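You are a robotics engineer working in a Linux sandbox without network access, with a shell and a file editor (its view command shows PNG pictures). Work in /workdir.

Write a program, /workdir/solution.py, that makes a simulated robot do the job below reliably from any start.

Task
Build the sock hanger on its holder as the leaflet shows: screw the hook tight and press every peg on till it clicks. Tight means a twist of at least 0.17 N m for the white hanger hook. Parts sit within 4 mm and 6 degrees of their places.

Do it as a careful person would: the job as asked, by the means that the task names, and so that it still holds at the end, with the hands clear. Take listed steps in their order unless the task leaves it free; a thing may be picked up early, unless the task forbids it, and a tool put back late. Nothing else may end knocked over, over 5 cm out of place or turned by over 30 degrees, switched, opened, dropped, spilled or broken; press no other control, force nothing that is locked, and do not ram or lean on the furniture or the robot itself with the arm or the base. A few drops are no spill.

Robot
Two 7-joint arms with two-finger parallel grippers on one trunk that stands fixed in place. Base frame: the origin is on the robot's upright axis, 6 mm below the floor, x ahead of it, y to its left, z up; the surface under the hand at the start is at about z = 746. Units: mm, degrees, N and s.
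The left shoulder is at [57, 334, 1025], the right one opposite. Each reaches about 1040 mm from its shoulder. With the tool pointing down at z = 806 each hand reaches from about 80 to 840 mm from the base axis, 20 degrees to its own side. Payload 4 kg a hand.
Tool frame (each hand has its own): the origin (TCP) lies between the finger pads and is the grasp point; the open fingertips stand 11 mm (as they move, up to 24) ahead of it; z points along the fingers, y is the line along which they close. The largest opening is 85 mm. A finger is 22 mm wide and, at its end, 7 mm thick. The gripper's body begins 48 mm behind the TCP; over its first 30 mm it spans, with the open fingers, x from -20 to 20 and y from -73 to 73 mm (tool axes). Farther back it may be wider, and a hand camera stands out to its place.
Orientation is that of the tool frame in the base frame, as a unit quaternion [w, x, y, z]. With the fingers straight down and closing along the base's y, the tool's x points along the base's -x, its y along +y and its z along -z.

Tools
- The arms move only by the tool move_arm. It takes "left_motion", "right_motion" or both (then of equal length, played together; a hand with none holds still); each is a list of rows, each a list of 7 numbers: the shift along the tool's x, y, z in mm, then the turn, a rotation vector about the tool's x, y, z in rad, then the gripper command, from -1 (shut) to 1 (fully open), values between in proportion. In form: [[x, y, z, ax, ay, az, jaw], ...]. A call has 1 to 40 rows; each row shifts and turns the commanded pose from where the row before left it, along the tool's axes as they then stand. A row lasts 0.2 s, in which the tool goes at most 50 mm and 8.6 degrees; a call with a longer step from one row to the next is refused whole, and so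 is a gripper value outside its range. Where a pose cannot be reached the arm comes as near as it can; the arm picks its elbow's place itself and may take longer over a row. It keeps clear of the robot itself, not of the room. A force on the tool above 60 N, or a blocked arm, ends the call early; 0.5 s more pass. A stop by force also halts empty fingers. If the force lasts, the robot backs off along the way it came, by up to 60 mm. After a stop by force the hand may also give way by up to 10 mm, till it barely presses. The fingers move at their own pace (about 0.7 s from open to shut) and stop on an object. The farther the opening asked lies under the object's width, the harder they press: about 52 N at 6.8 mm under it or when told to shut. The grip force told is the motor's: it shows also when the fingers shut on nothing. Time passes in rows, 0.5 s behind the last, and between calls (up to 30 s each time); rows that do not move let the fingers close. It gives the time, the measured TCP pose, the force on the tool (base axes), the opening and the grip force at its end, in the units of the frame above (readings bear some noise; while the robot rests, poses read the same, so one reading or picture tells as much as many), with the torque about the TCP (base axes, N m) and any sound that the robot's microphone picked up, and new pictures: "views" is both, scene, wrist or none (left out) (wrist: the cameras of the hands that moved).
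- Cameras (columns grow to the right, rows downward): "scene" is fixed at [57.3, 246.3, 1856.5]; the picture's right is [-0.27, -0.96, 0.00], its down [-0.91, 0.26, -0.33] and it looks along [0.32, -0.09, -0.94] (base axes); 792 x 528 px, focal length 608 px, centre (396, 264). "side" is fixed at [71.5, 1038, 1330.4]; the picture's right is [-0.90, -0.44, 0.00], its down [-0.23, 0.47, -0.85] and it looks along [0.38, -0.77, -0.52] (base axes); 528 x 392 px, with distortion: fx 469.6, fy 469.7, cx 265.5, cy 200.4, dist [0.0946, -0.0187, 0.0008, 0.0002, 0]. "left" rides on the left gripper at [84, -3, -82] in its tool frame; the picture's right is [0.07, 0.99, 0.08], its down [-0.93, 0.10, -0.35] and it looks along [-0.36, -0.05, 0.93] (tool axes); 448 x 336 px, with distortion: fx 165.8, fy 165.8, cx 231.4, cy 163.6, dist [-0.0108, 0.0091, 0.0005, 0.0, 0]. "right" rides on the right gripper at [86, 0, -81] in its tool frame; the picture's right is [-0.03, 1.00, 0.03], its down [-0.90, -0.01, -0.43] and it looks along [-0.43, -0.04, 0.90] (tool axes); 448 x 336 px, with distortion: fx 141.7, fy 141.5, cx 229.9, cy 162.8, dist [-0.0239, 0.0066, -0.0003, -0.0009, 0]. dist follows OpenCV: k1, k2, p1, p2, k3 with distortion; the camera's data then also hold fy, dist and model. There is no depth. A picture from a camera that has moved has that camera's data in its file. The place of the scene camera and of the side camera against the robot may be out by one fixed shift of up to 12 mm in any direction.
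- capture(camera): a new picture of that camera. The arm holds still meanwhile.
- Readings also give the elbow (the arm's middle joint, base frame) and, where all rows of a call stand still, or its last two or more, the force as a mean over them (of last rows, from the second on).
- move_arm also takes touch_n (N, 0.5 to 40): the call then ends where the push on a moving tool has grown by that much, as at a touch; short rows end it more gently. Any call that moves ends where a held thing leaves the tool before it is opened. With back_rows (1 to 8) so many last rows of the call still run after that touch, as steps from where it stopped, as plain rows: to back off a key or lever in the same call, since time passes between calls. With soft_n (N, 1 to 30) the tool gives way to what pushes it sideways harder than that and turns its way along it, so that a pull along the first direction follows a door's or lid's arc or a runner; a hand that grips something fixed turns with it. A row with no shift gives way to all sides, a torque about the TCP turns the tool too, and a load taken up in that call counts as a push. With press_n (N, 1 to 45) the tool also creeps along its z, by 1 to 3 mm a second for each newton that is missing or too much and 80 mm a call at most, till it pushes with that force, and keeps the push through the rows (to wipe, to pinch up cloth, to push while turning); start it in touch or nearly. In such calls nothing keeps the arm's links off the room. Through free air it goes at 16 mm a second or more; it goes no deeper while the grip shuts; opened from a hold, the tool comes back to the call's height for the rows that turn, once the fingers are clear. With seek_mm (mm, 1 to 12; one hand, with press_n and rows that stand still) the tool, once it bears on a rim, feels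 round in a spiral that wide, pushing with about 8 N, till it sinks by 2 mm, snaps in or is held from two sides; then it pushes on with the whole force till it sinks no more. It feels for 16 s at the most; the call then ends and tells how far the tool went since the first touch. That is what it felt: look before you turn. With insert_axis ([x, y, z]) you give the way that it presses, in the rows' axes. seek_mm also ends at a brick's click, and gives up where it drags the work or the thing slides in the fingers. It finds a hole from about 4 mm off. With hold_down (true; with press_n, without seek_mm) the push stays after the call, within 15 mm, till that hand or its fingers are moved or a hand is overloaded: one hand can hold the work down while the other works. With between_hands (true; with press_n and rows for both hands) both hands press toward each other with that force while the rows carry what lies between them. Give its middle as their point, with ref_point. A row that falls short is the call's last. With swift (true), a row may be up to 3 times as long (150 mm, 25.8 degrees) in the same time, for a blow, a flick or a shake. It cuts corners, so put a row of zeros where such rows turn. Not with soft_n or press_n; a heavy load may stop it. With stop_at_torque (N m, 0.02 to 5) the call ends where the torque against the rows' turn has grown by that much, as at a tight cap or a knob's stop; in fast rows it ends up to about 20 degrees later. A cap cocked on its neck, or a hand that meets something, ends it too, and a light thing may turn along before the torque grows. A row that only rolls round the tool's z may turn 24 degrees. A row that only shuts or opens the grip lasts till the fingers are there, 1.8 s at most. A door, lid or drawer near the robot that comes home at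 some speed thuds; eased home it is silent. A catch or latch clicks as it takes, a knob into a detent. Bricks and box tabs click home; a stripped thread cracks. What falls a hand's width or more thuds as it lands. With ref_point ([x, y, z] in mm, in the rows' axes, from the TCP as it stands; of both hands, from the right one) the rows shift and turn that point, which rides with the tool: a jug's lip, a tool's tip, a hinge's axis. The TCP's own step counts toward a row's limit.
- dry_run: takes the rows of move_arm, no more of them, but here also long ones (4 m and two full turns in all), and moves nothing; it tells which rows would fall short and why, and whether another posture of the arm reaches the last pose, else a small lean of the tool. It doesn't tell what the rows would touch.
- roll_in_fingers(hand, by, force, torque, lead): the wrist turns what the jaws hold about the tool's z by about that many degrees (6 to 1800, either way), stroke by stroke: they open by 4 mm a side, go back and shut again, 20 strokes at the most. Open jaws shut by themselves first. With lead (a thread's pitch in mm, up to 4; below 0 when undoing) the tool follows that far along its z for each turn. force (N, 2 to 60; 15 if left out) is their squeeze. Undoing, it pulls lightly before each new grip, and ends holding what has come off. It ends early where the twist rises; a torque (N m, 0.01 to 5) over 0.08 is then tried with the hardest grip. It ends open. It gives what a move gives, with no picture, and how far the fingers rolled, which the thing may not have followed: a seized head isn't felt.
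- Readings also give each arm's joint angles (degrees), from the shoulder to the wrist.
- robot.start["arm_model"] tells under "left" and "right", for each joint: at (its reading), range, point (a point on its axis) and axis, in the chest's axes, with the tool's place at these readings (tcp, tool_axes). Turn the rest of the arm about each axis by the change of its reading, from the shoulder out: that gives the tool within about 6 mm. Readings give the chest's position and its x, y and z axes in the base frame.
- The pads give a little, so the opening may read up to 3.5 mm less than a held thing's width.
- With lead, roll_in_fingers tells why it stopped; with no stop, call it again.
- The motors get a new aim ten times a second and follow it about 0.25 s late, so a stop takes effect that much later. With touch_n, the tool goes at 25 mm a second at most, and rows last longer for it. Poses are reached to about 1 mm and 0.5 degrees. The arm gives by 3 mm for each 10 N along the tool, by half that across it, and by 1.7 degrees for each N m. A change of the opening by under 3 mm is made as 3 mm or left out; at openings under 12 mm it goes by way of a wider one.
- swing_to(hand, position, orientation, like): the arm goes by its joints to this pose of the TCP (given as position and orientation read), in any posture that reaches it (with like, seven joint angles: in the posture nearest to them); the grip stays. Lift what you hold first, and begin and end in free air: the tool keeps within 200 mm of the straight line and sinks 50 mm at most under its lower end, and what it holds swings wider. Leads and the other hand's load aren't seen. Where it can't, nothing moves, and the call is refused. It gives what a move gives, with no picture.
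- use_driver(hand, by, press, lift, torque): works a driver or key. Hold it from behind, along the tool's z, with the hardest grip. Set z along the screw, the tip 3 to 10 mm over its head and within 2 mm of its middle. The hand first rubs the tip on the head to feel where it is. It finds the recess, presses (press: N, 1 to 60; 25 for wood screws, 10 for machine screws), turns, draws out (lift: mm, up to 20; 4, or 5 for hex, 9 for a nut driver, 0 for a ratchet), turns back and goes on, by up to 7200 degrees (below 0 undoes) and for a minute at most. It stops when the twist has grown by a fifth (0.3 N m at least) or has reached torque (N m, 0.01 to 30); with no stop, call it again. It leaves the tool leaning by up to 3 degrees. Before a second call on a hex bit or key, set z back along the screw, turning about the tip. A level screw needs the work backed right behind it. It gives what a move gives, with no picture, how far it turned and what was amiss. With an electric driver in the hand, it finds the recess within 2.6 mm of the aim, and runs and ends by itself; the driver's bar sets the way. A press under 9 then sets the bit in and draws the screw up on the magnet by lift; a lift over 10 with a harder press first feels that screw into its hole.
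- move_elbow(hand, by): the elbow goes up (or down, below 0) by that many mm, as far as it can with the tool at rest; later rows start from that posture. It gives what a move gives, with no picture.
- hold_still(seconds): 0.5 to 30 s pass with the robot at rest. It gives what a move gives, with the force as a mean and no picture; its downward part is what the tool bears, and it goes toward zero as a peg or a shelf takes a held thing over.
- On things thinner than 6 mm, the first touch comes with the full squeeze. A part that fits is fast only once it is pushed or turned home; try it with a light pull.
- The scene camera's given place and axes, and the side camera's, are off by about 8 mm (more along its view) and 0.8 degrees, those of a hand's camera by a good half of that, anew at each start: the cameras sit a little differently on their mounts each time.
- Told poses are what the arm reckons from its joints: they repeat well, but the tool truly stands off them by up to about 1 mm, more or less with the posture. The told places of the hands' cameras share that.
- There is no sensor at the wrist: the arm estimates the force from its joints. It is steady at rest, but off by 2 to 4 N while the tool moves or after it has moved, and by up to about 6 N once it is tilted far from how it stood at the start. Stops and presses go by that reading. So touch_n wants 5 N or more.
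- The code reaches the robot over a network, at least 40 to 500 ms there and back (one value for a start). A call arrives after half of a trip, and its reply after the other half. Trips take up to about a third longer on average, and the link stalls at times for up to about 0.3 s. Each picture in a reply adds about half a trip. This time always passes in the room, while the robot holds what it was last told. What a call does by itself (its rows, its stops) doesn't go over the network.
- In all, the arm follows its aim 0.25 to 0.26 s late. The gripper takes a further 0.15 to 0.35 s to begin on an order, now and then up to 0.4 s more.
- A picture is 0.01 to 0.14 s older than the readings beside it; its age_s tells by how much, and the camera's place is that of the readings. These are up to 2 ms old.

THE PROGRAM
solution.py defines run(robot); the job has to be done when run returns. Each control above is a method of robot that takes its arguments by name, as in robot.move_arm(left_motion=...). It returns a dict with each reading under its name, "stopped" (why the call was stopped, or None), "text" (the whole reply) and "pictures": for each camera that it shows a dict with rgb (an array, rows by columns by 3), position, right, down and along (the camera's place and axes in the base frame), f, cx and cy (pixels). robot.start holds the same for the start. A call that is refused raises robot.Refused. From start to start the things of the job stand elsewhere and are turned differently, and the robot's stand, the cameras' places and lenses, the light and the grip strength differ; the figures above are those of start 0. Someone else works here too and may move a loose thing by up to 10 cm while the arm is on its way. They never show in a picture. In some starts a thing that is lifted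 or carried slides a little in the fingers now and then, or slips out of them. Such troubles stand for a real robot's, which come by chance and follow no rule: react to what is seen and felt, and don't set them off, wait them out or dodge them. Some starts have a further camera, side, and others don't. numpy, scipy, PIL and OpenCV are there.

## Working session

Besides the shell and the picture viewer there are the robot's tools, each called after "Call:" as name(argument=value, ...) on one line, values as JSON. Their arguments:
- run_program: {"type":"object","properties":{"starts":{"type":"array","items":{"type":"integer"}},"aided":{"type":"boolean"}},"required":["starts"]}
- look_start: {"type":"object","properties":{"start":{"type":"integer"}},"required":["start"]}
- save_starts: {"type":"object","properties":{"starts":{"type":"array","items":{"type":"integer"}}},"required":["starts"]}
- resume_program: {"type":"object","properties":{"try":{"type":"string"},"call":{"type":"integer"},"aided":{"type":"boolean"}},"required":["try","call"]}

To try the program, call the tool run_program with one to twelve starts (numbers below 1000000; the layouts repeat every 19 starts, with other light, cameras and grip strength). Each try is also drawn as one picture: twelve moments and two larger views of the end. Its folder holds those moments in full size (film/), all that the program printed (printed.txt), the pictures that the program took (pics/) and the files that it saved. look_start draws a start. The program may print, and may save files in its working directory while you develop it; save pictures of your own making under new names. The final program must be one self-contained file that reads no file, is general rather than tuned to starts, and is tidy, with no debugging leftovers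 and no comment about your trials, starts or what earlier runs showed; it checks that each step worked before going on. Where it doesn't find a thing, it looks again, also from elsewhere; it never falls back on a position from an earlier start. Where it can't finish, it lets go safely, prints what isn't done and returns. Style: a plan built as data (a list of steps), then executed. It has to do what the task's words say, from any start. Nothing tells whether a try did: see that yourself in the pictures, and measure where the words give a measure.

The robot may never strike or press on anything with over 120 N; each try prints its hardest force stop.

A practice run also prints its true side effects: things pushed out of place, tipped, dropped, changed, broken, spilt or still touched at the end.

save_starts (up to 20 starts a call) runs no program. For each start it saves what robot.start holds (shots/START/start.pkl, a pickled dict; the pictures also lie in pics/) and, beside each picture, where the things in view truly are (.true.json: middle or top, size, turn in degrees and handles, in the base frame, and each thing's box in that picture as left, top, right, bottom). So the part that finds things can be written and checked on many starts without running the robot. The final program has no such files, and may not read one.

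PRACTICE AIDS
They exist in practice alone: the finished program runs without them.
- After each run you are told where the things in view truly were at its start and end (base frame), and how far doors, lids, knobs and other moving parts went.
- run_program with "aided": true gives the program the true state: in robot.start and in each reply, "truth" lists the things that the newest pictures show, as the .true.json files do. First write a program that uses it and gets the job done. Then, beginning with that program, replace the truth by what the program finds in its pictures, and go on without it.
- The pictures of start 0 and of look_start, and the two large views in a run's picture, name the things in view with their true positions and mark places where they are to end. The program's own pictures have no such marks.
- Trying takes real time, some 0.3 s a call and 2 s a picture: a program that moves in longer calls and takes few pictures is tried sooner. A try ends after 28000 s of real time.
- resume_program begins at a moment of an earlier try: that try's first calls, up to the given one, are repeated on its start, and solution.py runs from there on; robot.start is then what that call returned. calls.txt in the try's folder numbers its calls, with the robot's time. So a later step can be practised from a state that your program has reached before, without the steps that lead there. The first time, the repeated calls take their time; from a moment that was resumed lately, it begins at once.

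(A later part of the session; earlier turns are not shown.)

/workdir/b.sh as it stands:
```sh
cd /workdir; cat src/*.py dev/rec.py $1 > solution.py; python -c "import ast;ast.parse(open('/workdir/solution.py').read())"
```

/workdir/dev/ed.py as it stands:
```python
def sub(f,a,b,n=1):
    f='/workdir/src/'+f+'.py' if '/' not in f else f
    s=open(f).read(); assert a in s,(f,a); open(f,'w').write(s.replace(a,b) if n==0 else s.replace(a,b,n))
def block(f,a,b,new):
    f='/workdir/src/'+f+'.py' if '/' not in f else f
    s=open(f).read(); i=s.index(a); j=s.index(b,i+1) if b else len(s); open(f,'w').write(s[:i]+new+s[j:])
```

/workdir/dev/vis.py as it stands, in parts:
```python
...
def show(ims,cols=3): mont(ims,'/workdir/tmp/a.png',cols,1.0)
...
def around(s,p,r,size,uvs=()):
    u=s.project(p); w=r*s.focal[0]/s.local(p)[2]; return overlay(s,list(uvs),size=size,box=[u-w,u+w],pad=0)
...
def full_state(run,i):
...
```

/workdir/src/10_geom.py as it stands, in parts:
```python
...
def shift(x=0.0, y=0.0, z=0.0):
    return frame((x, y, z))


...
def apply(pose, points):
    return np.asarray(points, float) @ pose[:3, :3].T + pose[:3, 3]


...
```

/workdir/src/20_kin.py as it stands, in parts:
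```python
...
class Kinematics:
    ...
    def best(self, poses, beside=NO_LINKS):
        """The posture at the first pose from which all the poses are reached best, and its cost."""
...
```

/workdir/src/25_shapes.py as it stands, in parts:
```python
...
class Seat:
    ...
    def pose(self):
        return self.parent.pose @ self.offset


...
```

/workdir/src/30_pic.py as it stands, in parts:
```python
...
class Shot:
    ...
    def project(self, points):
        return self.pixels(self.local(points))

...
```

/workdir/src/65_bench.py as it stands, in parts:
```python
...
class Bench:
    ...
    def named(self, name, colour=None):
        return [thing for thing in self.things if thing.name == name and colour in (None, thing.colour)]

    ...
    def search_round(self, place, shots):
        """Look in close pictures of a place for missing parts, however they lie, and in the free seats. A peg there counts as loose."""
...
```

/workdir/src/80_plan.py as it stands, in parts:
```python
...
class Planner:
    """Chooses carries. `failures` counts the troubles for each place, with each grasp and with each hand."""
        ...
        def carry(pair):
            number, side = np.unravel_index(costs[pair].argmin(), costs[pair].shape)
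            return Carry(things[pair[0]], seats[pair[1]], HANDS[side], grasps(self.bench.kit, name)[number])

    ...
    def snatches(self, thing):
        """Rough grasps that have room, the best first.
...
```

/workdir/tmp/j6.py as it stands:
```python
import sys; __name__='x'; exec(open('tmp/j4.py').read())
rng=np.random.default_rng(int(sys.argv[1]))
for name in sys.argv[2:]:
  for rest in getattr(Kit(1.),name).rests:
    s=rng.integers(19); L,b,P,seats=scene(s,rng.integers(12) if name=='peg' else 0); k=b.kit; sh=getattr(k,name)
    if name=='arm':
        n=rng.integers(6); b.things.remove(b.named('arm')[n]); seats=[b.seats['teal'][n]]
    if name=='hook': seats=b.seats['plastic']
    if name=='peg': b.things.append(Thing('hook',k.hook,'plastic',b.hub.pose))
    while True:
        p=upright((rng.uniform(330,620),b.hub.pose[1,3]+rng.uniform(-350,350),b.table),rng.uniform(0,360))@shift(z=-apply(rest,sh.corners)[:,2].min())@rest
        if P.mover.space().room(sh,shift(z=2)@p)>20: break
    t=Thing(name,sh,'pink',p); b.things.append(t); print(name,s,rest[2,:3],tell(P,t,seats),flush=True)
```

```bash
cd /workdir; cat > tmp/m5.py <<'E'
import sys; __name__='x'; exec(open('tmp/j4.py').read())
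rig,S,b,m=full_state('033_start71',133)
b.search_round(np.array([571.7,275.6,838.4]),S[130:134]); t=b.things[-1]
P=Planner(m); print(t.pose,b.table,len(P.snatches(t)),[(r.pose[:3,3],r.heading) for r in b.named('rack')])
show([around(s,t.middle,110,330,[s.project(apply(t.pose,t.shape.core))]) for s in S[130:134]],4)
E
export OMP_NUM_THREADS=1; (timeout 570 python tmp/j2.py 1 > tmp/j2_1.txt 2>&1 &) ; python tmp/m5.py
```

```text
[[  0.55   0.63  -0.55 506.68]
 [  0.26   0.49   0.83 385.17]
 [  0.8   -0.6    0.11 756.73]
 [  0.     0.     0.     1.  ]] 748.4271112922786 0 [(array([571.84, 393.75, 748.13]), np.float64(118.32406187037749)), (array([ 725.32, -329.8 ,  748.61]), np.float64(-100.59831339962939))]
```

View /workdir/tmp/a.png

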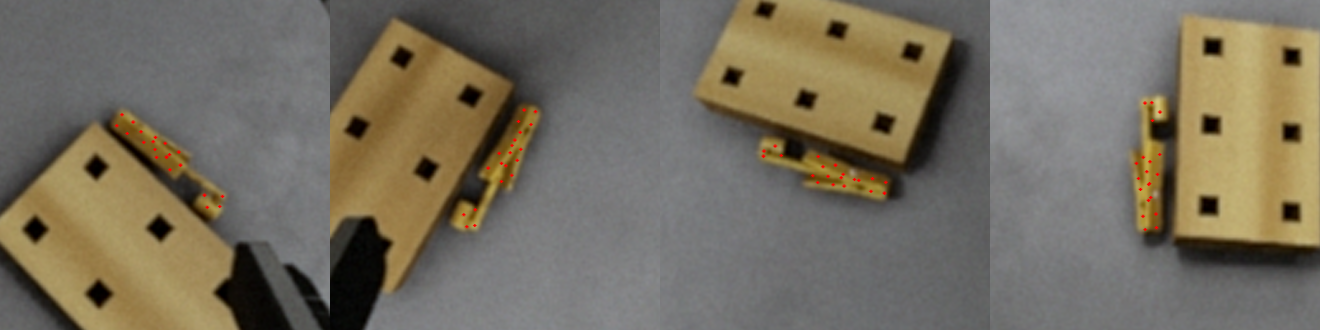

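```bash
cd /workdir; cat > tmp/e3.py <<'E'
import sys; sys.path.insert(0,'dev')
from ed import sub,block
sub('80_plan','''pushes a thing out: how far from the hub it gets, and the tool's first and last pose."""''','''pushes a thing out: what is left to wish for, and the tool's first and last pose."""''')
sub('80_plan','''                    yield np.linalg.norm((centre + (length - 10) * way - hub)[:2]), first, shift(*length * way) @ first''','''                    out = np.linalg.norm((centre + (length - 10) * way - hub)[:2])
                    yield max(0, 100 - out) / 10 - length / 100, first, shift(*length * way) @ first''')
sub('80_plan','''[(effort + mover.best(carry.hand, stroke)[1] + max(0, 100 - out) / 10, stroke)
                      for out, *stroke''','''[(effort + lack + mover.best(carry.hand, stroke)[1], stroke)
                      for lack, *stroke''')
E
python tmp/e3.py; export OMP_NUM_THREADS=1; timeout 560 python tmp/j4.py 3 14; cat tmp/j2_1.txt
```

```text
15 1 r 69 r snatch 8 11 tilt 62 askew 50 to [425. 170. 756.] 30s
11 7 r 53 shove l True len 56 tilt 46 along -30 way 10 r 88 88s; l snatch 4 8 tilt 70 askew 0 to [533. 480. 755.] 21s
8 9 r 61 shove l True len 96 tilt 60 along -30 way 13 r 139 86s; l snatch 6 4 tilt 36 askew 0 to [ 505. -163. 1021.] 14s
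17 0 r 64 shove r True len 96 tilt 25 along 30 way 6 r 150 70s; r snatch 6 3 tilt 0 askew 0 to [ 400.   -6. 1131.] 19s
7 6 r 60 r snatch 7 11 tilt 70 askew 20 to [213. 308. 749.] 26s
5 8 r 67 shove r True len 96 tilt 45 along 30 way 12 r 149 98s; l snatch 5 5 tilt 36 askew 0 to [ 395.   -3. 1019.] 21s
1 40s | | | l24(0 0.7) l0(0 0.2) r24(24 0.0) r0(0 0.3) r12(0 0.5) r0(0 0.0) |
3 46s | | | r12(0 0.8) r0(0 0.6) r0(0 0.3) l12(0 0.8) l0(0 0.0) l0(0 0.0) |
5 48s | | | r0(38 0.5) r0(24 0.8) r0(24 0.0) r0(0 0.0) r0(0 0.5) r0(0 0.1) |
7 43s | | | r0(0 1.0) r12(0 1.1) r0(24 0.0) r0(0 0.2) l12(0 0.4) l0(0 0.0) |
9 38s | | | r0(24 0.4) r0(24 0.2) r12(0 0.0) r0(0 0.3) r0(0 0.0) l0(0 0.0) |
11 37s | | | r24(24 0.8) r0(24 0.3) r0(0 0.1) r0(0 0.1) l0(0 0.0) l0(0 0.0) |
13 30s | | | l24(0 0.3) l0(0 1.3) l0(0 1.1) r24(0 0.4) r24(24 0.4) r0(0 0.0) |
15 38s | | | l0(0 0.0) l0(0 0.9) l0(0 0.5) r0(0 0.0) r0(0 0.0) r0(0 0.0) |
Traceback (most recent call last):
  File "/workdir/tmp/j2.py", line 29, in <module>
    do('hook',[Seat(b.hub,upright((0,0,8.5),y)) for y in range(0,360,20)],b.named('hook'))
    ~~^^^^^^^^^^^^^^^^^^^^^^^^^^^^^^^^^^^^^^^^^^^^^^^^^^^^^^^^^^^^^^^^^^^^^^^^^^^^^^^^^^^^
  File "/workdir/tmp/j2.py", line 12, in do
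    try: c=P.choose(things,seats)
           ~~~~~~~~^^^^^^^^^^^^^^
  File "/workdir/src/80_plan.py", line 123, in choose
    return self.detour(things[least.min(1).argmin()], seats)
           ~~~~~~~~~~~^^^^^^^^^^^^^^^^^^^^^^^^^^^^^^^^^^^^^^
  File "/workdir/src/80_plan.py", line 191, in detour
    spots = self.bench.spots(thing)
  File "/workdir/src/65_bench.py", line 59, in spots
    used = np.array(self.used)[:, :2]
           ~~~~~~~~~~~~~~~~~~~^^^^^^^
IndexError: too many indices for array: array is 1-dimensional, but 2 were indexed
```

```bash
cd /workdir; export OMP_NUM_THREADS=1; (timeout 560 python tmp/j6.py 5 hook peg > tmp/j6a.txt 2>&1 &); timeout 560 python tmp/j6.py 6 peg arm hook | cut -c1-130; sleep 5; cut -c1-130 tmp/j6a.txt
```

```text
peg 8 [-0.99 -0.    0.14] l snatch 6 2 tilt 0 askew 0 to [ 405. -163. 1121.] 16s
peg 14 [ 0.   -0.98  0.18] r snatch 6 2 tilt 0 askew 0 to [ 566.  160. 1034.] 11s
peg 16 [ 0.99 -0.    0.14] l snatch 6 2 tilt 0 askew 0 to [516. 343. 748.] 9s
peg 14 [0. 1. 0.] r snatch 5 2 tilt 0 askew 0 to [ 554.  160. 1034.] 11s
peg 14 [0. 0. 1.] r arm 0s
peg 10 [-0.79 -0.6   0.11] r snatch 8 5 tilt 36 askew 20 to [ 421. -160. 1028.] 16s
peg 7 [ 0.79 -0.6   0.11] l snatch 6 2 tilt 0 askew 0 to [ 395. -160. 1121.] 9s
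arm 9 [-0.03 -1.    0.  ] r snatch 5 2 tilt 0 askew 0 to [ 342.  126. 1064.] 10s
arm 10 [-0.01 -0.   -1.  ] l snatch 6 3 tilt 0 askew 0 to [352. 362. 768.] 8s
arm 9 [-0.03  1.    0.  ] l snatch 5 2 tilt 0 askew 0 to [ 342. -126. 1064.] 9s
arm 3 [0. 0. 1.] l hub 1s
arm 11 [ 1. -0.  0.] l snatch 6 2 tilt 50 askew 0 to [ 600. -218.  967.] 14s
hook 9 [-0.99  0.09 -0.08] r hub 2s
hook 16 [ 0.05 -0.95 -0.3 ] l snatch 5 2 tilt 20 askew 0 to [ 400. -160. 1016.] 17s
hook 14 [ 0.99  0.09 -0.08] l hub 2s
hook 9 [ 0.05  0.95 -0.3 ] r snatch 6 2 tilt 0 askew 10 to [ 400.  160. 1020.] 16s
hook 10 [0. 0. 1.] l hub 3s
hook 3 [-0.81 -0.57 -0.14] l snatch 7 2 tilt 0 askew 0 to [ 500.    0. 1026.] 14s
hook 13 [-0.33 -0.91 -0.27] r snatch 6 2 tilt 0 askew 0 to [574. 160. 936.] 17s
hook 3 [ 0.41 -0.88 -0.25] l snatch 6 2 tilt 0 askew 0 to [ 400. -160. 1026.] 15s
hook 2 [ 0.81 -0.57 -0.14] l snatch 6 2 tilt 0 askew 0 to [ 400. -160.  925.] 14s
hook 10 [ 0.81  0.57 -0.14] l snatch 5 2 tilt 0 askew 0 to [ 526. -160. 1029.] 15s
hook 15 [ 0.41  0.88 -0.25] r snatch 7 2 tilt 0 askew 0 to [ 400.  160. 1030.] 14s
hook 14 [-0.33  0.91 -0.27] r snatch 7 2 tilt 0 askew 0 to [560. 160. 931.] 15s
hook 17 [-0.81  0.57 -0.14] l snatch 7 2 tilt 0 askew 0 to [500.   0. 932.] 17s
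hook 12 [-0.99  0.09 -0.08] l snatch 7 5 tilt 0 askew 0 to [484. 441. 765.] 19s
hook 15 [ 0.05 -0.95 -0.3 ] l snatch 6 2 tilt 0 askew 10 to [ 400. -160. 1030.] 14s
hook 2 [ 0.99  0.09 -0.08] l snatch 6 2 tilt 0 askew 0 to [523. 297. 775.] 15s
hook 7 [ 0.05  0.95 -0.3 ] l snatch 5 2 tilt 36 askew 0 to [ 400. -160.  926.] 16s
hook 2 [0. 0. 1.] l hub 3s
hook 2 [-0.81 -0.57 -0.14] l snatch 7 2 tilt 0 askew 0 to [ 500. -160. 1025.] 16s
hook 12 [-0.33 -0.91 -0.27] l snatch 6 3 tilt 0 askew 0 to [473. 435. 765.] 13s
hook 4 [ 0.41 -0.88 -0.25] l snatch 6 2 tilt 0 askew 0 to [ 400. -160. 1020.] 16s
hook 3 [ 0.81 -0.57 -0.14] l snatch 6 2 tilt 0 askew 0 to [ 400.   -0. 1026.] 15s
hook 7 [ 0.81  0.57 -0.14] l snatch 6 2 tilt 0 askew 0 to [ 500. -160. 1026.] 18s
hook 6 [ 0.41  0.88 -0.25] l snatch 5 2 tilt 0 askew 0 to [ 400.    0. 1030.] 15s
hook 13 [-0.33  0.91 -0.27] r snatch 6 2 tilt 0 askew 0 to [574. 160. 936.] 16s
hook 6 [-0.81  0.57 -0.14] l snatch 7 2 tilt 0 askew 0 to [ 400. -160.  930.] 15s
peg 11 [-0.99 -0.    0.14] l snatch 6 2 tilt 0 askew 0 to [ 472. -163. 1122.] 11s
peg 18 [ 0.   -0.98  0.18] l snatch 6 2 tilt 0 askew 0 to [ 409.   -6. 1015.] 11s
peg 7 [ 0.99 -0.    0.14] r snatch 5 4 tilt 20 askew 0 to [ 482. -301.  755.] 15s
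peg 2 [0. 1. 0.] l arm 2s
peg 10 [0. 0. 1.] r arm 1s
peg 8 [-0.79 -0.6   0.11] l snatch 6 2 tilt 0 askew 0 to [ 403. -165. 1121.] 9s
peg 6 [ 0.79 -0.6   0.11] l snatch 6 2 tilt 0 askew 0 to [ 394. -160. 1128.] 9s
```

```bash
cd /workdir; sh b.sh; python -c "import solution"
```

```text
(no output)
```

Call:
run_program(starts=[77,89,90,93,92,88,76,78,81,84,91,94], aided=true)

```text
start 77: the program ran to its end; ended at 1772 s after 831 calls; force stops 0; side effects: none; picture: runs/034_start77/film.png
truly, at the start (base frame, mm): teal hanger arm middle [552.0, 155.0, 761.0], turned 10.0 degrees; teal hanger arm middle [485.0, 270.0, 761.0], turned 25.0 degrees; teal hanger arm middle [709.0, 191.0, 761.0], turned -4.0 degrees; teal hanger arm middle [469.0, -156.0, 761.0], turned -52.0 degrees; teal hanger arm middle [434.0, 351.0, 761.0], turned 96.0 degrees; teal hanger arm middle [502.0, 502.0, 761.0], turned 145.0 degrees; white hanger hook middle [703.0, -225.0, 781.0], turned -95.0 degrees; pink sock peg middle [756.0, 352.0, 797.0], turned -97.0 degrees; pink sock peg middle [794.0, 244.0, 797.0], turned -97.0 degrees; pink sock peg middle [750.0, 301.0, 797.0], turned -97.0 degrees; pink sock peg middle [536.0, -371.0, 797.0], turned -90.0 degrees; pink sock peg middle [743.0, 250.0, 797.0], turned -97.0 degrees; pink sock peg middle [534.0, -269.0, 797.0], turned -90.0 degrees; yellow sock peg middle [483.0, -270.0, 797.0], turned -89.0 degrees; yellow sock peg middle [807.0, 345.0, 797.0], turned -96.0 degrees; yellow sock peg middle [484.0, -322.0, 797.0], turned -89.0 degrees
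truly, at the end (base frame, mm): teal hanger arm middle [685.0, -47.0, 851.0], turned -29.0 degrees; teal hanger arm middle [685.0, 34.0, 851.0], turned 30.0 degrees; teal hanger arm middle [615.0, 76.0, 851.0], turned 89.0 degrees; teal hanger arm middle [615.0, -90.0, 851.0], turned -89.0 degrees; teal hanger arm middle [543.0, 34.0, 851.0], turned 150.0 degrees; teal hanger arm middle [543.0, -49.0, 851.0], turned -150.0 degrees; white hanger hook middle [614.0, -7.0, 916.0], turned 101.0 degrees; pink sock peg middle [536.0, 44.0, 825.0], turned 148.0 degrees; pink sock peg middle [611.0, -100.0, 825.0], turned -91.0 degrees; pink sock peg middle [531.0, -50.0, 825.0], turned -149.0 degrees; pink sock peg middle [693.0, -57.0, 825.0], turned -31.0 degrees; pink sock peg middle [620.0, 86.0, 825.0], turned 90.0 degrees; pink sock peg middle [696.0, 36.0, 825.0], turned 30.0 degrees; yellow sock peg middle [735.0, 58.0, 825.0], turned 33.0 degrees; yellow sock peg middle [497.0, 66.0, 825.0], turned 151.0 degrees; yellow sock peg middle [493.0, -73.0, 825.0], turned -150.0 degrees
The hanger is built.

start 89: the program ran to its end; ended at 2594 s after 1180 calls; force stops 0; side effects: none; picture: runs/034_start89/film.png
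truly, at the start (base frame, mm): teal hanger arm middle [489.0, 55.0, 757.0], turned -21.0 degrees; teal hanger arm middle [505.0, 115.0, 757.0], turned 3.0 degrees; teal hanger arm middle [495.0, 206.0, 757.0], turned -17.0 degrees; teal hanger arm middle [725.0, 90.0, 757.0], turned -33.0 degrees; teal hanger arm middle [597.0, 188.0, 757.0], turned 88.0 degrees; teal hanger arm middle [864.0, 238.0, 757.0], turned -7.0 degrees; white hanger hook middle [665.0, -377.0, 777.0], turned -108.0 degrees; pink sock peg middle [609.0, -385.0, 792.0], turned -74.0 degrees; pink sock peg middle [586.0, -289.0, 792.0], turned -74.0 degrees; pink sock peg middle [471.0, 368.0, 792.0], turned -117.0 degrees; pink sock peg middle [561.0, -397.0, 792.0], turned -74.0 degrees; pink sock peg middle [536.0, 393.0, 792.0], turned -114.0 degrees; pink sock peg middle [516.0, 348.0, 792.0], turned -114.0 degrees; yellow sock peg middle [538.0, -301.0, 792.0], turned -76.0 degrees; yellow sock peg middle [451.0, 323.0, 792.0], turned -116.0 degrees; yellow sock peg middle [491.0, 413.0, 792.0], turned -116.0 degrees
truly, at the end (base frame, mm): teal hanger arm middle [581.0, -149.0, 844.0], turned -142.0 degrees; teal hanger arm middle [717.0, -132.0, 844.0], turned -23.0 degrees; teal hanger arm middle [635.0, -22.0, 844.0], turned 96.0 degrees; teal hanger arm middle [571.0, -69.0, 844.0], turned 156.0 degrees; teal hanger arm middle [708.0, -54.0, 844.0], turned 36.0 degrees; teal hanger arm middle [654.0, -180.0, 844.0], turned -83.0 degrees; white hanger hook middle [644.0, -101.0, 907.0], turned -118.0 degrees; pink sock peg middle [650.0, -191.0, 819.0], turned -84.0 degrees; pink sock peg middle [570.0, -152.0, 819.0], turned -142.0 degrees; pink sock peg middle [563.0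, -61.0, 819.0], turned 157.0 degrees; pink sock peg middle [725.0, -140.0, 819.0], turned -23.0 degrees; pink sock peg middle [719.0, -51.0, 819.0], turned 37.0 degrees; pink sock peg middle [638.0, -11.0, 819.0], turned 96.0 degrees; yellow sock peg middle [537.0, -178.0, 819.0], turned -143.0 degrees; yellow sock peg middle [525.0, -44.0, 819.0], turned 156.0 degrees; yellow sock peg middle [754.0, -27.0, 819.0], turned 35.0 degrees
Could not fit arm 3 yet: the right hand was stopped: stopped (right hand): the held thing left the tool; the commanded pose is now
Could not fit arm 4 yet: the arm or a thing near it is not where it was seen
Could not fit arm 5 yet: the left hand was stopped: stopped (left hand): the held thing left the tool; the commanded pose is now t
Could not press on inner peg 6 yet: the peg does not go in
Could not press on inner peg 6 yet: the left hand was stopped: stopped (left hand): the held thing left the tool; the commanded po
The hanger is built.

start 90: the program ran to its end; ended at 1602 s after 848 calls; force stops 0; side effects: none; picture: runs/034_start90/film.png
truly, at the start (base frame, mm): teal hanger arm middle [662.0, 182.0, 760.0], turned -12.0 degrees; teal hanger arm middle [586.0, 263.0, 760.0], turned 7.0 degrees; teal hanger arm middle [478.0, 148.0, 760.0], turned -87.0 degrees; teal hanger arm middle [758.0, 333.0, 760.0], turned 171.0 degrees; teal hanger arm middle [439.0, 341.0, 760.0], turned 58.0 degrees; teal hanger arm middle [772.0, 186.0, 760.0], turned 92.0 degrees; white hanger hook middle [549.0, -334.0, 782.0], turned 116.0 degrees; pink sock peg middle [590.0, 405.0, 798.0], turned 118.0 degrees; pink sock peg middle [770.0, -283.0, 798.0], turned -101.0 degrees; pink sock peg middle [568.0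, 331.0, 798.0], turned 118.0 degrees; pink sock peg middle [760.0, -337.0, 798.0], turned -101.0 degrees; pink sock peg middle [696.0, -380.0, 798.0], turned -101.0 degrees; pink sock peg middle [750.0, -390.0, 798.0], turned -101.0 degrees; yellow sock peg middle [706.0, -326.0, 798.0], turned -101.0 degrees; yellow sock peg middle [616.0, 357.0, 798.0], turned 118.0 degrees; yellow sock peg middle [717.0, -273.0, 798.0], turned -101.0 degrees
truly, at the end (base frame, mm): teal hanger arm middle [542.0, 18.0, 857.0], turned 157.0 degrees; teal hanger arm middle [704.0, -52.0, 857.0], turned -24.0 degrees; teal hanger arm middle [633.0, -104.0, 857.0], turned -84.0 degrees; teal hanger arm middle [552.0, -68.0, 857.0], turned -144.0 degrees; teal hanger arm middle [695.0, 35.0, 857.0], turned 35.0 degrees; teal hanger arm middle [615.0, 71.0, 857.0], turned 96.0 degrees; white hanger hook middle [623.0, -16.0, 926.0], turned 86.0 degrees; pink sock peg middle [707.0, 38.0, 829.0], turned 37.0 degrees; pink sock peg middle [540.0, -71.0, 829.0], turned -145.0 degrees; pink sock peg middle [619.0, 83.0, 829.0], turned 96.0 degrees; pink sock peg middle [629.0, -116.0, 829.0], turned -84.0 degrees; pink sock peg middle [534.0, 28.0, 829.0], turned 159.0 degrees; pink sock peg middle [712.0, -61.0, 829.0], turned -24.0 degrees; yellow sock peg middle [502.0, -99.0, 829.0], turned -143.0 degrees; yellow sock peg middle [490.0, 46.0, 829.0], turned 158.0 degrees; yellow sock peg middle [634.0, -163.0, 829.0], turned -82.0 degrees
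The hanger is built.

start 93: the program ran to its end; ended at 1656 s after 733 calls; force stops 0; side effects: none; picture: runs/034_start93/film.png
truly, at the start (base frame, mm): teal hanger arm middle [436.0, 297.0, 758.0], turned 5.0 degrees; teal hanger arm middle [465.0, 214.0, 758.0], turned -25.0 degrees; teal hanger arm middle [357.0, 357.0, 758.0], turned 9.0 degrees; teal hanger arm middle [519.0, 247.0, 758.0], turned -3.0 degrees; teal hanger arm middle [630.0, 53.0, 758.0], turned 97.0 degrees; teal hanger arm middle [496.0, 409.0, 758.0], turned -129.0 degrees; white hanger hook middle [331.0, -94.0, 779.0], turned 100.0 degrees; pink sock peg middle [590.0, 400.0, 795.0], turned -56.0 degrees; pink sock peg middle [548.0, -250.0, 795.0], turned 118.0 degrees; pink sock peg middle [572.0, -297.0, 795.0], turned 118.0 degrees; pink sock peg middle [663.0, 386.0, 795.0], turned -56.0 degrees; pink sock peg middle [692.0, 342.0, 795.0], turned -56.0 degrees; pink sock peg middle [571.0, -179.0, 795.0], turned 118.0 degrees; yellow sock peg middle [634.0, 430.0, 795.0], turned -57.0 degrees; yellow sock peg middle [649.0, 313.0, 795.0], turned -57.0 degrees; yellow sock peg middle [595.0, -226.0, 795.0], turned 117.0 degrees
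truly, at the end (base frame, mm): teal hanger arm middle [527.0, 100.0, 851.0], turned 28.0 degrees; teal hanger arm middle [450.0, -24.0, 852.0], turned -91.0 degrees; teal hanger arm middle [377.0, 20.0, 851.0], turned -152.0 degrees; teal hanger arm middle [524.0, 16.0, 852.0], turned -31.0 degrees; teal hanger arm middle [454.0, 146.0, 851.0], turned 88.0 degrees; teal hanger arm middle [379.0, 104.0, 851.0], turned 149.0 degrees; white hanger hook middle [452.0, 61.0, 918.0], turned -134.0 degrees; pink sock peg middle [445.0, -35.0, 825.0], turned -91.0 degrees; pink sock peg middle [372.0, 114.0, 825.0], turned 150.0 degrees; pink sock peg middle [365.0, 19.0, 825.0], turned -151.0 degrees; pink sock peg middle [531.0, 6.0, 825.0], turned -30.0 degrees; pink sock peg middle [459.0, 157.0, 825.0], turned 89.0 degrees; pink sock peg middle [539.0, 101.0, 825.0], turned 28.0 degrees; yellow sock peg middle [333.0, 137.0, 825.0], turned 148.0 degrees; yellow sock peg middle [460.0, 202.0, 825.0], turned 89.0 degrees; yellow sock peg middle [570.0, -17.0, 825.0], turned -32.0 degrees
Could not set the hook on the hub yet: the hook is not seen in its seat
The hanger is built.

start 92: the program ran to its end; ended at 1411 s after 551 calls; force stops 0; side effects: none; picture: runs/034_start92/film.png
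truly, at the start (base frame, mm): teal hanger arm middle [391.0, 150.0, 742.0], turned -9.0 degrees; teal hanger arm middle [414.0, 279.0, 742.0], turned -9.0 degrees; teal hanger arm middle [311.0, 399.0, 742.0], turned -149.0 degrees; teal hanger arm middle [550.0, 114.0, 742.0], turned 146.0 degrees; teal hanger arm middle [312.0, 102.0, 742.0], turned -161.0 degrees; teal hanger arm middle [579.0, 226.0, 742.0], turned 51.0 degrees; white hanger hook middle [363.0, -239.0, 763.0], turned -70.0 degrees; yellow sock peg middle [478.0, 378.0, 779.0], turned 20.0 degrees; yellow sock peg middle [580.0, -111.0, 779.0], turned -103.0 degrees; yellow sock peg middle [631.0, -125.0, 779.0], turned -103.0 degrees; yellow sock peg middle [528.0, 396.0, 779.0], turned 20.0 degrees; yellow sock peg middle [577.0, 414.0, 779.0], turned 20.0 degrees; yellow sock peg middle [554.0, -214.0, 779.0], turned -103.0 degrees; pink sock peg middle [460.0, 427.0, 779.0], turned 18.0 degrees; pink sock peg middle [509.0, 445.0, 779.0], turned 18.0 degrees; pink sock peg middle [567.0, -163.0, 779.0], turned -105.0 degrees
truly, at the end (base frame, mm): teal hanger arm middle [506.0, -56.0, 835.0], turned -30.0 degrees; teal hanger arm middle [431.0, -99.0, 835.0], turned -91.0 degrees; teal hanger arm middle [358.0, -56.0, 836.0], turned -150.0 degrees; teal hanger arm middle [434.0, 72.0, 836.0], turned 89.0 degrees; teal hanger arm middle [359.0, 31.0, 836.0], turned 148.0 degrees; teal hanger arm middle [507.0, 28.0, 836.0], turned 29.0 degrees; white hanger hook middle [432.0, -13.0, 902.0], turned 4.0 degrees; yellow sock peg middle [519.0, 30.0, 809.0], turned 30.0 degrees; yellow sock peg middle [426.0, -110.0, 809.0], turned -90.0 degrees; yellow sock peg middle [439.0, 84.0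, 809.0], turned 90.0 degrees; yellow sock peg middle [513.0, -67.0, 809.0], turned -29.0 degrees; yellow sock peg middle [346.0, -57.0, 809.0], turned -151.0 degrees; yellow sock peg middle [352.0, 41.0, 809.0], turned 151.0 degrees; pink sock peg middle [439.0, 129.0, 809.0], turned 90.0 degrees; pink sock peg middle [559.0, 52.0, 809.0], turned 29.0 degrees; pink sock peg middle [306.0, -80.0, 809.0], turned -152.0 degrees
The hanger is built.

start 88: the program ran to its end; ended at 1592 s after 727 calls; force stops 0; side effects: none; picture: runs/034_start88/film.png
truly, at the start (base frame, mm): teal hanger arm middle [377.0, 243.0, 740.0], turned -9.0 degrees; teal hanger arm middle [389.0, 303.0, 740.0], turned -12.0 degrees; teal hanger arm middle [347.0, 382.0, 740.0], turned 16.0 degrees; teal hanger arm middle [590.0, 260.0, 740.0], turned -166.0 degrees; teal hanger arm middle [591.0, 323.0, 740.0], turned -1.0 degrees; teal hanger arm middle [605.0, 181.0, 740.0], turned -19.0 degrees; white hanger hook middle [614.0, -151.0, 760.0], turned -111.0 degrees; pink sock peg middle [458.0, 522.0, 774.0], turned 139.0 degrees; pink sock peg middle [472.0, -254.0, 774.0], turned -62.0 degrees; pink sock peg middle [449.0, -212.0, 774.0], turned -63.0 degrees; pink sock peg middle [407.0, -235.0, 774.0], turned -63.0 degrees; pink sock peg middle [416.0, 621.0, 774.0], turned 139.0 degrees; pink sock peg middle [421.0, 553.0, 774.0], turned 139.0 degrees; yellow sock peg middle [452.0, 590.0, 774.0], turned 141.0 degrees; yellow sock peg middle [426.0, -170.0, 774.0], turned -62.0 degrees; yellow sock peg middle [384.0, 585.0, 774.0], turned 141.0 degrees
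truly, at the end (base frame, mm): teal hanger arm middle [473.0, 145.0, 826.0], turned 96.0 degrees; teal hanger arm middle [552.0, 36.0, 826.0], turned -24.0 degrees; teal hanger arm middle [544.0, 113.0, 826.0], turned 35.0 degrees; teal hanger arm middle [410.0, 99.0, 826.0], turned 157.0 degrees; teal hanger arm middle [418.0, 22.0, 826.0], turned -144.0 degrees; teal hanger arm middle [489.0, -10.0, 826.0], turned -84.0 degrees; white hanger hook middle [481.0, 68.0, 887.0], turned 135.0 degrees; pink sock peg middle [477.0, 156.0, 801.0], turned 96.0 degrees; pink sock peg middle [402.0, 107.0, 801.0], turned 157.0 degrees; pink sock peg middle [486.0, -20.0, 801.0], turned -84.0 degrees; pink sock peg middle [559.0, 28.0, 801.0], turned -25.0 degrees; pink sock peg middle [408.0, 19.0, 801.0], turned -144.0 degrees; pink sock peg middle [555.0, 115.0, 801.0], turned 35.0 degrees; yellow sock peg middle [589.0, 139.0, 801.0], turned 36.0 degrees; yellow sock peg middle [374.0, -5.0, 801.0], turned -145.0 degrees; yellow sock peg middle [364.0, 123.0, 801.0], turned 156.0 degrees
Could not fit arm 3 yet: the arm or a thing near it is not where it was seen
The hanger is built.

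start 76: the program ran to its end; ended at 2037 s after 908 calls; force stops 0; side effects: none; picture: runs/034_start76/film.png
truly, at the start (base frame, mm): teal hanger arm middle [283.0, 176.0, 757.0], turned -99.0 degrees; teal hanger arm middle [337.0, 344.0, 757.0], turned 180.0 degrees; teal hanger arm middle [392.0, 396.0, 757.0], turned 3.0 degrees; teal hanger arm middle [648.0, 334.0, 757.0], turned 7.0 degrees; teal hanger arm middle [611.0, 246.0, 757.0], turned -25.0 degrees; teal hanger arm middle [609.0, 445.0, 757.0], turned 62.0 degrees; white hanger hook middle [328.0, 587.0, 778.0], turned 58.0 degrees; yellow sock peg middle [653.0, -97.0, 794.0], turned -119.0 degrees; yellow sock peg middle [399.0, -66.0, 794.0], turned -101.0 degrees; yellow sock peg middle [337.0, -108.0, 794.0], turned -101.0 degrees; yellow sock peg middle [379.0, -170.0, 794.0], turned -101.0 degrees; yellow sock peg middle [628.0, -144.0, 794.0], turned -119.0 degrees; yellow sock peg middle [347.0, -56.0, 794.0], turned -101.0 degrees; pink sock peg middle [607.0, -72.0, 794.0], turned -119.0 degrees; pink sock peg middle [389.0, -118.0, 794.0], turned -101.0 degrees; pink sock peg middle [581.0, -119.0, 794.0], turned -119.0 degrees
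truly, at the end (base frame, mm): teal hanger arm middle [379.0, 119.0, 851.0], turned -152.0 degrees; teal hanger arm middle [382.0, 204.0, 851.0], turned 148.0 degrees; teal hanger arm middle [527.0, 114.0, 851.0], turned -32.0 degrees; teal hanger arm middle [530.0, 198.0, 851.0], turned 27.0 degrees; teal hanger arm middle [451.0, 73.0, 851.0], turned -92.0 degrees; teal hanger arm middle [458.0, 244.0, 851.0], turned 87.0 degrees; white hanger hook middle [454.0, 159.0, 918.0], turned -86.0 degrees; yellow sock peg middle [446.0, 62.0, 824.0], turned -92.0 degrees; yellow sock peg middle [367.0, 118.0, 824.0], turned -151.0 degrees; yellow sock peg middle [464.0, 255.0, 824.0], turned 88.0 degrees; yellow sock peg middle [542.0, 199.0, 824.0], turned 28.0 degrees; yellow sock peg middle [535.0, 104.0, 824.0], turned -31.0 degrees; yellow sock peg middle [374.0, 214.0, 824.0], turned 149.0 degrees; pink sock peg middle [584.0, 220.0, 824.0], turned 29.0 degrees; pink sock peg middle [335.0, 238.0, 824.0], turned 149.0 degrees; pink sock peg middle [326.0, 96.0, 824.0], turned -153.0 degrees
Could not press on outer peg 5 yet: the right hand was stopped: stopped (right hand): the held thing left the tool; the commanded
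The hanger is built.

start 78: the program ran to its end; ended at 1709 s after 777 calls; force stops 0; side effects: none; picture: runs/034_start78/film.png
truly, at the start (base frame, mm): teal hanger arm middle [346.0, 400.0, 749.0], turned 84.0 degrees; teal hanger arm middle [406.0, 327.0, 749.0], turned -94.0 degrees; teal hanger arm middle [372.0, 187.0, 749.0], turned 177.0 degrees; teal hanger arm middle [276.0, -18.0, 749.0], turned -100.0 degrees; teal hanger arm middle [523.0, 203.0, 749.0], turned -25.0 degrees; teal hanger arm middle [573.0, 314.0, 749.0], turned -33.0 degrees; white hanger hook middle [543.0, 406.0, 769.0], turned -12.0 degrees; yellow sock peg middle [305.0, -215.0, 785.0], turned -98.0 degrees; yellow sock peg middle [432.0, -135.0, 785.0], turned -60.0 degrees; yellow sock peg middle [481.0, -223.0, 785.0], turned -60.0 degrees; yellow sock peg middle [351.0, -270.0, 785.0], turned -96.0 degrees; yellow sock peg middle [476.0, -110.0, 785.0], turned -60.0 degrees; yellow sock peg middle [300.0, -266.0, 785.0], turned -96.0 degrees; pink sock peg middle [295.0, -316.0, 785.0], turned -97.0 degrees; pink sock peg middle [356.0, -220.0, 785.0], turned -97.0 degrees; pink sock peg middle [525.0, -199.0, 785.0], turned -61.0 degrees
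truly, at the end (base frame, mm): teal hanger arm middle [506.0, 74.0, 839.0], turned 26.0 degrees; teal hanger arm middle [500.0, -7.0, 839.0], turned -33.0 degrees; teal hanger arm middle [365.0, 85.0, 839.0], turned 146.0 degrees; teal hanger arm middle [427.0, -43.0, 839.0], turned -94.0 degrees; teal hanger arm middle [359.0, 3.0, 839.0], turned -154.0 degrees; teal hanger arm middle [439.0, 120.0, 839.0], turned 85.0 degrees; white hanger hook middle [432.0, 39.0, 903.0], turned -135.0 degrees; yellow sock peg middle [422.0, -53.0, 813.0], turned -92.0 degrees; yellow sock peg middle [445.0, 130.0, 813.0], turned 85.0 degrees; yellow sock peg middle [359.0, 95.0, 813.0], turned 147.0 degrees; yellow sock peg middle [518.0, 75.0, 813.0], turned 26.0 degrees; yellow sock peg middle [347.0, 2.0, 813.0], turned -154.0 degrees; yellow sock peg middle [506.0, -17.0, 813.0], turned -32.0 degrees; pink sock peg middle [419.0, -97.0, 813.0], turned -94.0 degrees; pink sock peg middle [308.0, -17.0, 813.0], turned -153.0 degrees; pink sock peg middle [557.0, 94.0, 813.0], turned 26.0 degrees
The hanger is built.

start 81: the program ran to its end; ended at 1824 s after 623 calls; force stops 0; side effects: hanger hub is out of what held it; picture: runs/034_start81/film.png
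truly, at the start (base frame, mm): teal hanger arm middle [352.0, 130.0, 747.0], turned -12.0 degrees; teal hanger arm middle [421.0, 81.0, 747.0], turned 6.0 degrees; teal hanger arm middle [429.0, 249.0, 747.0], turned 79.0 degrees; teal hanger arm middle [365.0, 246.0, 747.0], turned 76.0 degrees; teal hanger arm middle [527.0, 98.0, 747.0], turned 60.0 degrees; teal hanger arm middle [469.0, 222.0, 747.0], turned -92.0 degrees; white hanger hook middle [534.0, 289.0, 768.0], turned -56.0 degrees; yellow sock peg middle [456.0, -374.0, 783.0], turned -87.0 degrees; yellow sock peg middle [341.0, -340.0, 783.0], turned -96.0 degrees; yellow sock peg middle [454.0, -324.0, 783.0], turned -87.0 degrees; yellow sock peg middle [336.0, -390.0, 783.0], turned -96.0 degrees; yellow sock peg middle [409.0, -427.0, 783.0], turned -87.0 degrees; yellow sock peg middle [331.0, -440.0, 783.0], turned -96.0 degrees; pink sock peg middle [403.0, -327.0, 783.0], turned -87.0 degrees; pink sock peg middle [286.0, -385.0, 783.0], turned -96.0 degrees; pink sock peg middle [406.0, -377.0, 783.0], turned -87.0 degrees
truly, at the end (base frame, mm): teal hanger arm middle [576.0, -70.0, 762.0], turned -7.0 degrees; teal hanger arm middle [532.0, -135.0, 782.0], turned -65.0 degrees; teal hanger arm middle [467.0, 14.0, 779.0], turned 112.0 degrees; teal hanger arm middle [543.0, 4.0, 762.0], turned 55.0 degrees; teal hanger arm middle [420.0, -48.0, 803.0], turned 170.0 degrees; teal hanger arm middle [455.0, -125.0, 808.0], turned -124.0 degrees; white hanger hook middle [516.0, -52.0, 843.0], turned 0.0 degrees; yellow sock peg middle [494.0, 160.0, 748.0], turned 151.0 degrees; yellow sock peg middle [341.0, -340.0, 783.0], turned -96.0 degrees; yellow sock peg middle [453.0,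 -324.0, 783.0], turned -87.0 degrees; yellow sock peg middle [336.0, -390.0, 783.0], turned -96.0 degrees; yellow sock peg middle [437.0, -134.0, 789.0], turned -125.0 degrees; yellow sock peg middle [331.0, -440.0, 783.0], turned -96.0 degrees; pink sock peg middle [403.0, -327.0, 783.0], turned -87.0 degrees; pink sock peg middle [286.0, -385.0, 783.0], turned -96.0 degrees; pink sock peg middle [406.0, -377.0, 783.0], turned -87.0 degrees
Could not press on inner peg 2 yet: the peg is not seen in its seat
Could not press on inner peg 2 yet: the peg did not come out
Could not press on inner peg 2 yet: the peg holds fast
Could not press on inner peg 2 yet: the peg holds fast
Could not press on inner peg 2 yet: the peg holds fast
Could not press on inner peg 2 yet: the peg did not come out
Could not press on inner peg 2 yet: the peg did not come out
Could not press on inner peg 2 yet: the peg does not go in
Not done: press on inner peg 2; press on inner peg 3; press on inner peg 4; press on inner peg 5; press on inner peg 6; square the

start 84: the program ran to its end; ended at 1701 s after 700 calls; force stops 0; side effects: none; picture: runs/034_start84/film.png
truly, at the start (base frame, mm): teal hanger arm middle [470.0, 236.0, 750.0], turned 14.0 degrees; teal hanger arm middle [321.0, 486.0, 750.0], turned 104.0 degrees; teal hanger arm middle [344.0, 171.0, 750.0], turned -134.0 degrees; teal hanger arm middle [286.0, 295.0, 750.0], turned 99.0 degrees; teal hanger arm middle [642.0, 132.0, 750.0], turned 1.0 degrees; teal hanger arm middle [374.0, 377.0, 750.0], turned -175.0 degrees; white hanger hook middle [629.0, 437.0, 770.0], turned 70.0 degrees; pink sock peg middle [522.0, -212.0, 785.0], turned -107.0 degrees; pink sock peg middle [409.0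, -202.0, 785.0], turned -89.0 degrees; pink sock peg middle [359.0, -202.0, 785.0], turned -89.0 degrees; pink sock peg middle [555.0, -274.0, 785.0], turned -107.0 degrees; pink sock peg middle [409.0, -252.0, 785.0], turned -87.0 degrees; pink sock peg middle [359.0, -252.0, 785.0], turned -89.0 degrees; yellow sock peg middle [507.0, -260.0, 785.0], turned -109.0 degrees; yellow sock peg middle [493.0, -307.0, 785.0], turned -109.0 degrees; yellow sock peg middle [540.0, -322.0, 785.0], turned -109.0 degrees
truly, at the end (base frame, mm): teal hanger arm middle [541.0, 96.0, 838.0], turned 29.0 degrees; teal hanger arm middle [403.0, 100.0, 838.0], turned 147.0 degrees; teal hanger arm middle [470.0, -23.0, 838.0], turned -90.0 degrees; teal hanger arm middle [474.0, 138.0, 838.0], turned 87.0 degrees; teal hanger arm middle [540.0, 16.0, 838.0], turned -31.0 degrees; teal hanger arm middle [401.0, 19.0, 838.0], turned -151.0 degrees; white hanger hook middle [471.0, 57.0, 901.0], turned 22.0 degrees; pink sock peg middle [465.0, -33.0, 812.0], turned -89.0 degrees; pink sock peg middle [397.0, 110.0, 812.0], turned 147.0 degrees; pink sock peg middle [547.0, 7.0, 812.0], turned -30.0 degrees; pink sock peg middle [553.0, 97.0, 812.0], turned 30.0 degrees; pink sock peg middle [479.0, 149.0, 812.0], turned 89.0 degrees; pink sock peg middle [389.0, 18.0, 812.0], turned -150.0 degrees; yellow sock peg middle [481.0, 191.0, 812.0], turned 87.0 degrees; yellow sock peg middle [584.0, -15.0, 812.0], turned -31.0 degrees; yellow sock peg middle [590.0, 118.0, 812.0], turned 28.0 degrees
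The hanger is built.

start 91: the program ran to its end; ended at 1557 s after 737 calls; force stops 0; side effects: none; picture: runs/034_start91/film.png
truly, at the start (base frame, mm): teal hanger arm middle [381.0, 126.0, 757.0], turned -146.0 degrees; teal hanger arm middle [345.0, 223.0, 757.0], turned 163.0 degrees; teal hanger arm middle [308.0, 399.0, 757.0], turned 142.0 degrees; teal hanger arm middle [539.0, 174.0, 757.0], turned 5.0 degrees; teal hanger arm middle [254.0, -44.0, 757.0], turned -74.0 degrees; teal hanger arm middle [501.0, 255.0, 757.0], turned -40.0 degrees; white hanger hook middle [527.0, -217.0, 779.0], turned -96.0 degrees; yellow sock peg middle [274.0, -229.0, 795.0], turned -63.0 degrees; yellow sock peg middle [491.0, 475.0, 795.0], turned -110.0 degrees; yellow sock peg middle [298.0, -277.0, 795.0], turned -63.0 degrees; yellow sock peg middle [322.0, -205.0, 795.0], turned -63.0 degrees; yellow sock peg middle [505.0, 355.0, 795.0], turned -110.0 degrees; yellow sock peg middle [370.0, -301.0, 795.0], turned -62.0 degrees; pink sock peg middle [346.0, -253.0, 795.0], turned -63.0 degrees; pink sock peg middle [542.0, 456.0, 795.0], turned -110.0 degrees; pink sock peg middle [473.0, 424.0, 795.0], turned -110.0 degrees
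truly, at the end (base frame, mm): teal hanger arm middle [340.0, -64.0, 853.0], turned -153.0 degrees; teal hanger arm middle [423.0, 62.0, 853.0], turned 86.0 degrees; teal hanger arm middle [344.0, 22.0, 853.0], turned 148.0 degrees; teal hanger arm middle [494.0, 15.0, 853.0], turned 27.0 degrees; teal hanger arm middle [490.0, -71.0, 853.0], turned -32.0 degrees; teal hanger arm middle [413.0, -111.0, 853.0], turned -93.0 degrees; white hanger hook middle [417.0, -25.0, 921.0], turned 114.0 degrees; yellow sock peg middle [408.0, -122.0, 825.0], turned -92.0 degrees; yellow sock peg middle [337.0, 32.0, 825.0], turned 150.0 degrees; yellow sock peg middle [497.0, -81.0, 825.0], turned -34.0 degrees; yellow sock peg middle [506.0, 16.0, 825.0], turned 26.0 degrees; yellow sock peg middle [328.0, -66.0, 825.0], turned -152.0 degrees; yellow sock peg middle [429.0, 73.0, 825.0], turned 86.0 degrees; pink sock peg middle [405.0, -169.0, 825.0], turned -94.0 degrees; pink sock peg middle [432.0, 120.0, 825.0], turned 87.0 degrees; pink sock peg middle [297.0, 57.0, 825.0], turned 148.0 degrees
The hanger is built.

start 94: the program ran to its end; ended at 335 s after 133 calls; force stops 0; side effects: none; picture: runs/034_start94/film.png
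truly, at the start (base frame, mm): teal hanger arm middle [414.0, 113.0, 742.0], turned -6.0 degrees; teal hanger arm middle [405.0, 210.0, 742.0], turned 8.0 degrees; teal hanger arm middle [386.0, 331.0, 742.0], turned 82.0 degrees; teal hanger arm middle [554.0, 210.0, 742.0], turned -104.0 degrees; teal hanger arm middle [365.0, -139.0, 742.0], turned -30.0 degrees; teal hanger arm middle [653.0, 128.0, 742.0], turned -74.0 degrees; white hanger hook middle [572.0, -229.0, 763.0], turned 79.0 degrees; pink sock peg middle [390.0, -361.0, 778.0], turned -75.0 degrees; pink sock peg middle [363.0, -261.0, 778.0], turned -75.0 degrees; pink sock peg middle [340.0, -375.0, 778.0], turned -75.0 degrees; pink sock peg middle [481.0, 448.0, 778.0], turned 7.0 degrees; pink sock peg middle [313.0, -274.0, 778.0], turned -75.0 degrees; pink sock peg middle [533.0, 454.0, 778.0], turned 7.0 degrees; yellow sock peg middle [436.0, 390.0, 778.0], turned 7.0 degrees; yellow sock peg middle [430.0, 442.0, 778.0], turned 7.0 degrees; yellow sock peg middle [377.0, -311.0, 778.0], turned -75.0 degrees
truly, at the end (base frame, mm): teal hanger arm middle [473.0, -117.0, 834.0], turned -93.0 degrees; teal hanger arm middle [405.0, 210.0, 742.0], turned 8.0 degrees; teal hanger arm middle [484.0, 50.0, 834.0], turned 86.0 degrees; teal hanger arm middle [409.0, 13.0, 834.0], turned 146.0 degrees; teal hanger arm middle [549.0, -79.0, 834.0], turned -33.0 degrees; teal hanger arm middle [653.0, 128.0, 742.0], turned -74.0 degrees; white hanger hook middle [572.0, -229.0, 763.0], turned 79.0 degrees; pink sock peg middle [390.0, -361.0, 778.0], turned -75.0 degrees; pink sock peg middle [363.0, -261.0, 778.0], turned -75.0 degrees; pink sock peg middle [340.0, -375.0, 778.0], turned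 -75.0 degrees; pink sock peg middle [481.0, 448.0, 778.0], turned 7.0 degrees; pink sock peg middle [313.0, -274.0, 778.0], turned -75.0 degrees; pink sock peg middle [533.0, 454.0, 778.0], turned 7.0 degrees; yellow sock peg middle [436.0, 390.0, 778.0], turned 7.0 degrees; yellow sock peg middle [430.0, 442.0, 778.0], turned 7.0 degrees; yellow sock peg middle [377.0, -311.0, 778.0], turned -75.0 degrees
Could not fit arm 4 yet: no free way for the right hand
Could not fit arm 4 yet: no free way for the right hand
Could not fit arm 4 yet: no free way for the right hand
Could not fit arm 4 yet: no free way for the right hand
Could not fit arm 4 yet: no free way for the right hand
Could not fit arm 4 yet: no free way for the right hand
Could not fit arm 4 yet: no free way for the right hand
Could not fit arm 4 yet: no free way for the right hand
Not done: fit arm 4; fit arm 5; fit arm 6; set the hook on the hub; screw the hook tight; square the hanger for the inner pegs; pr
```

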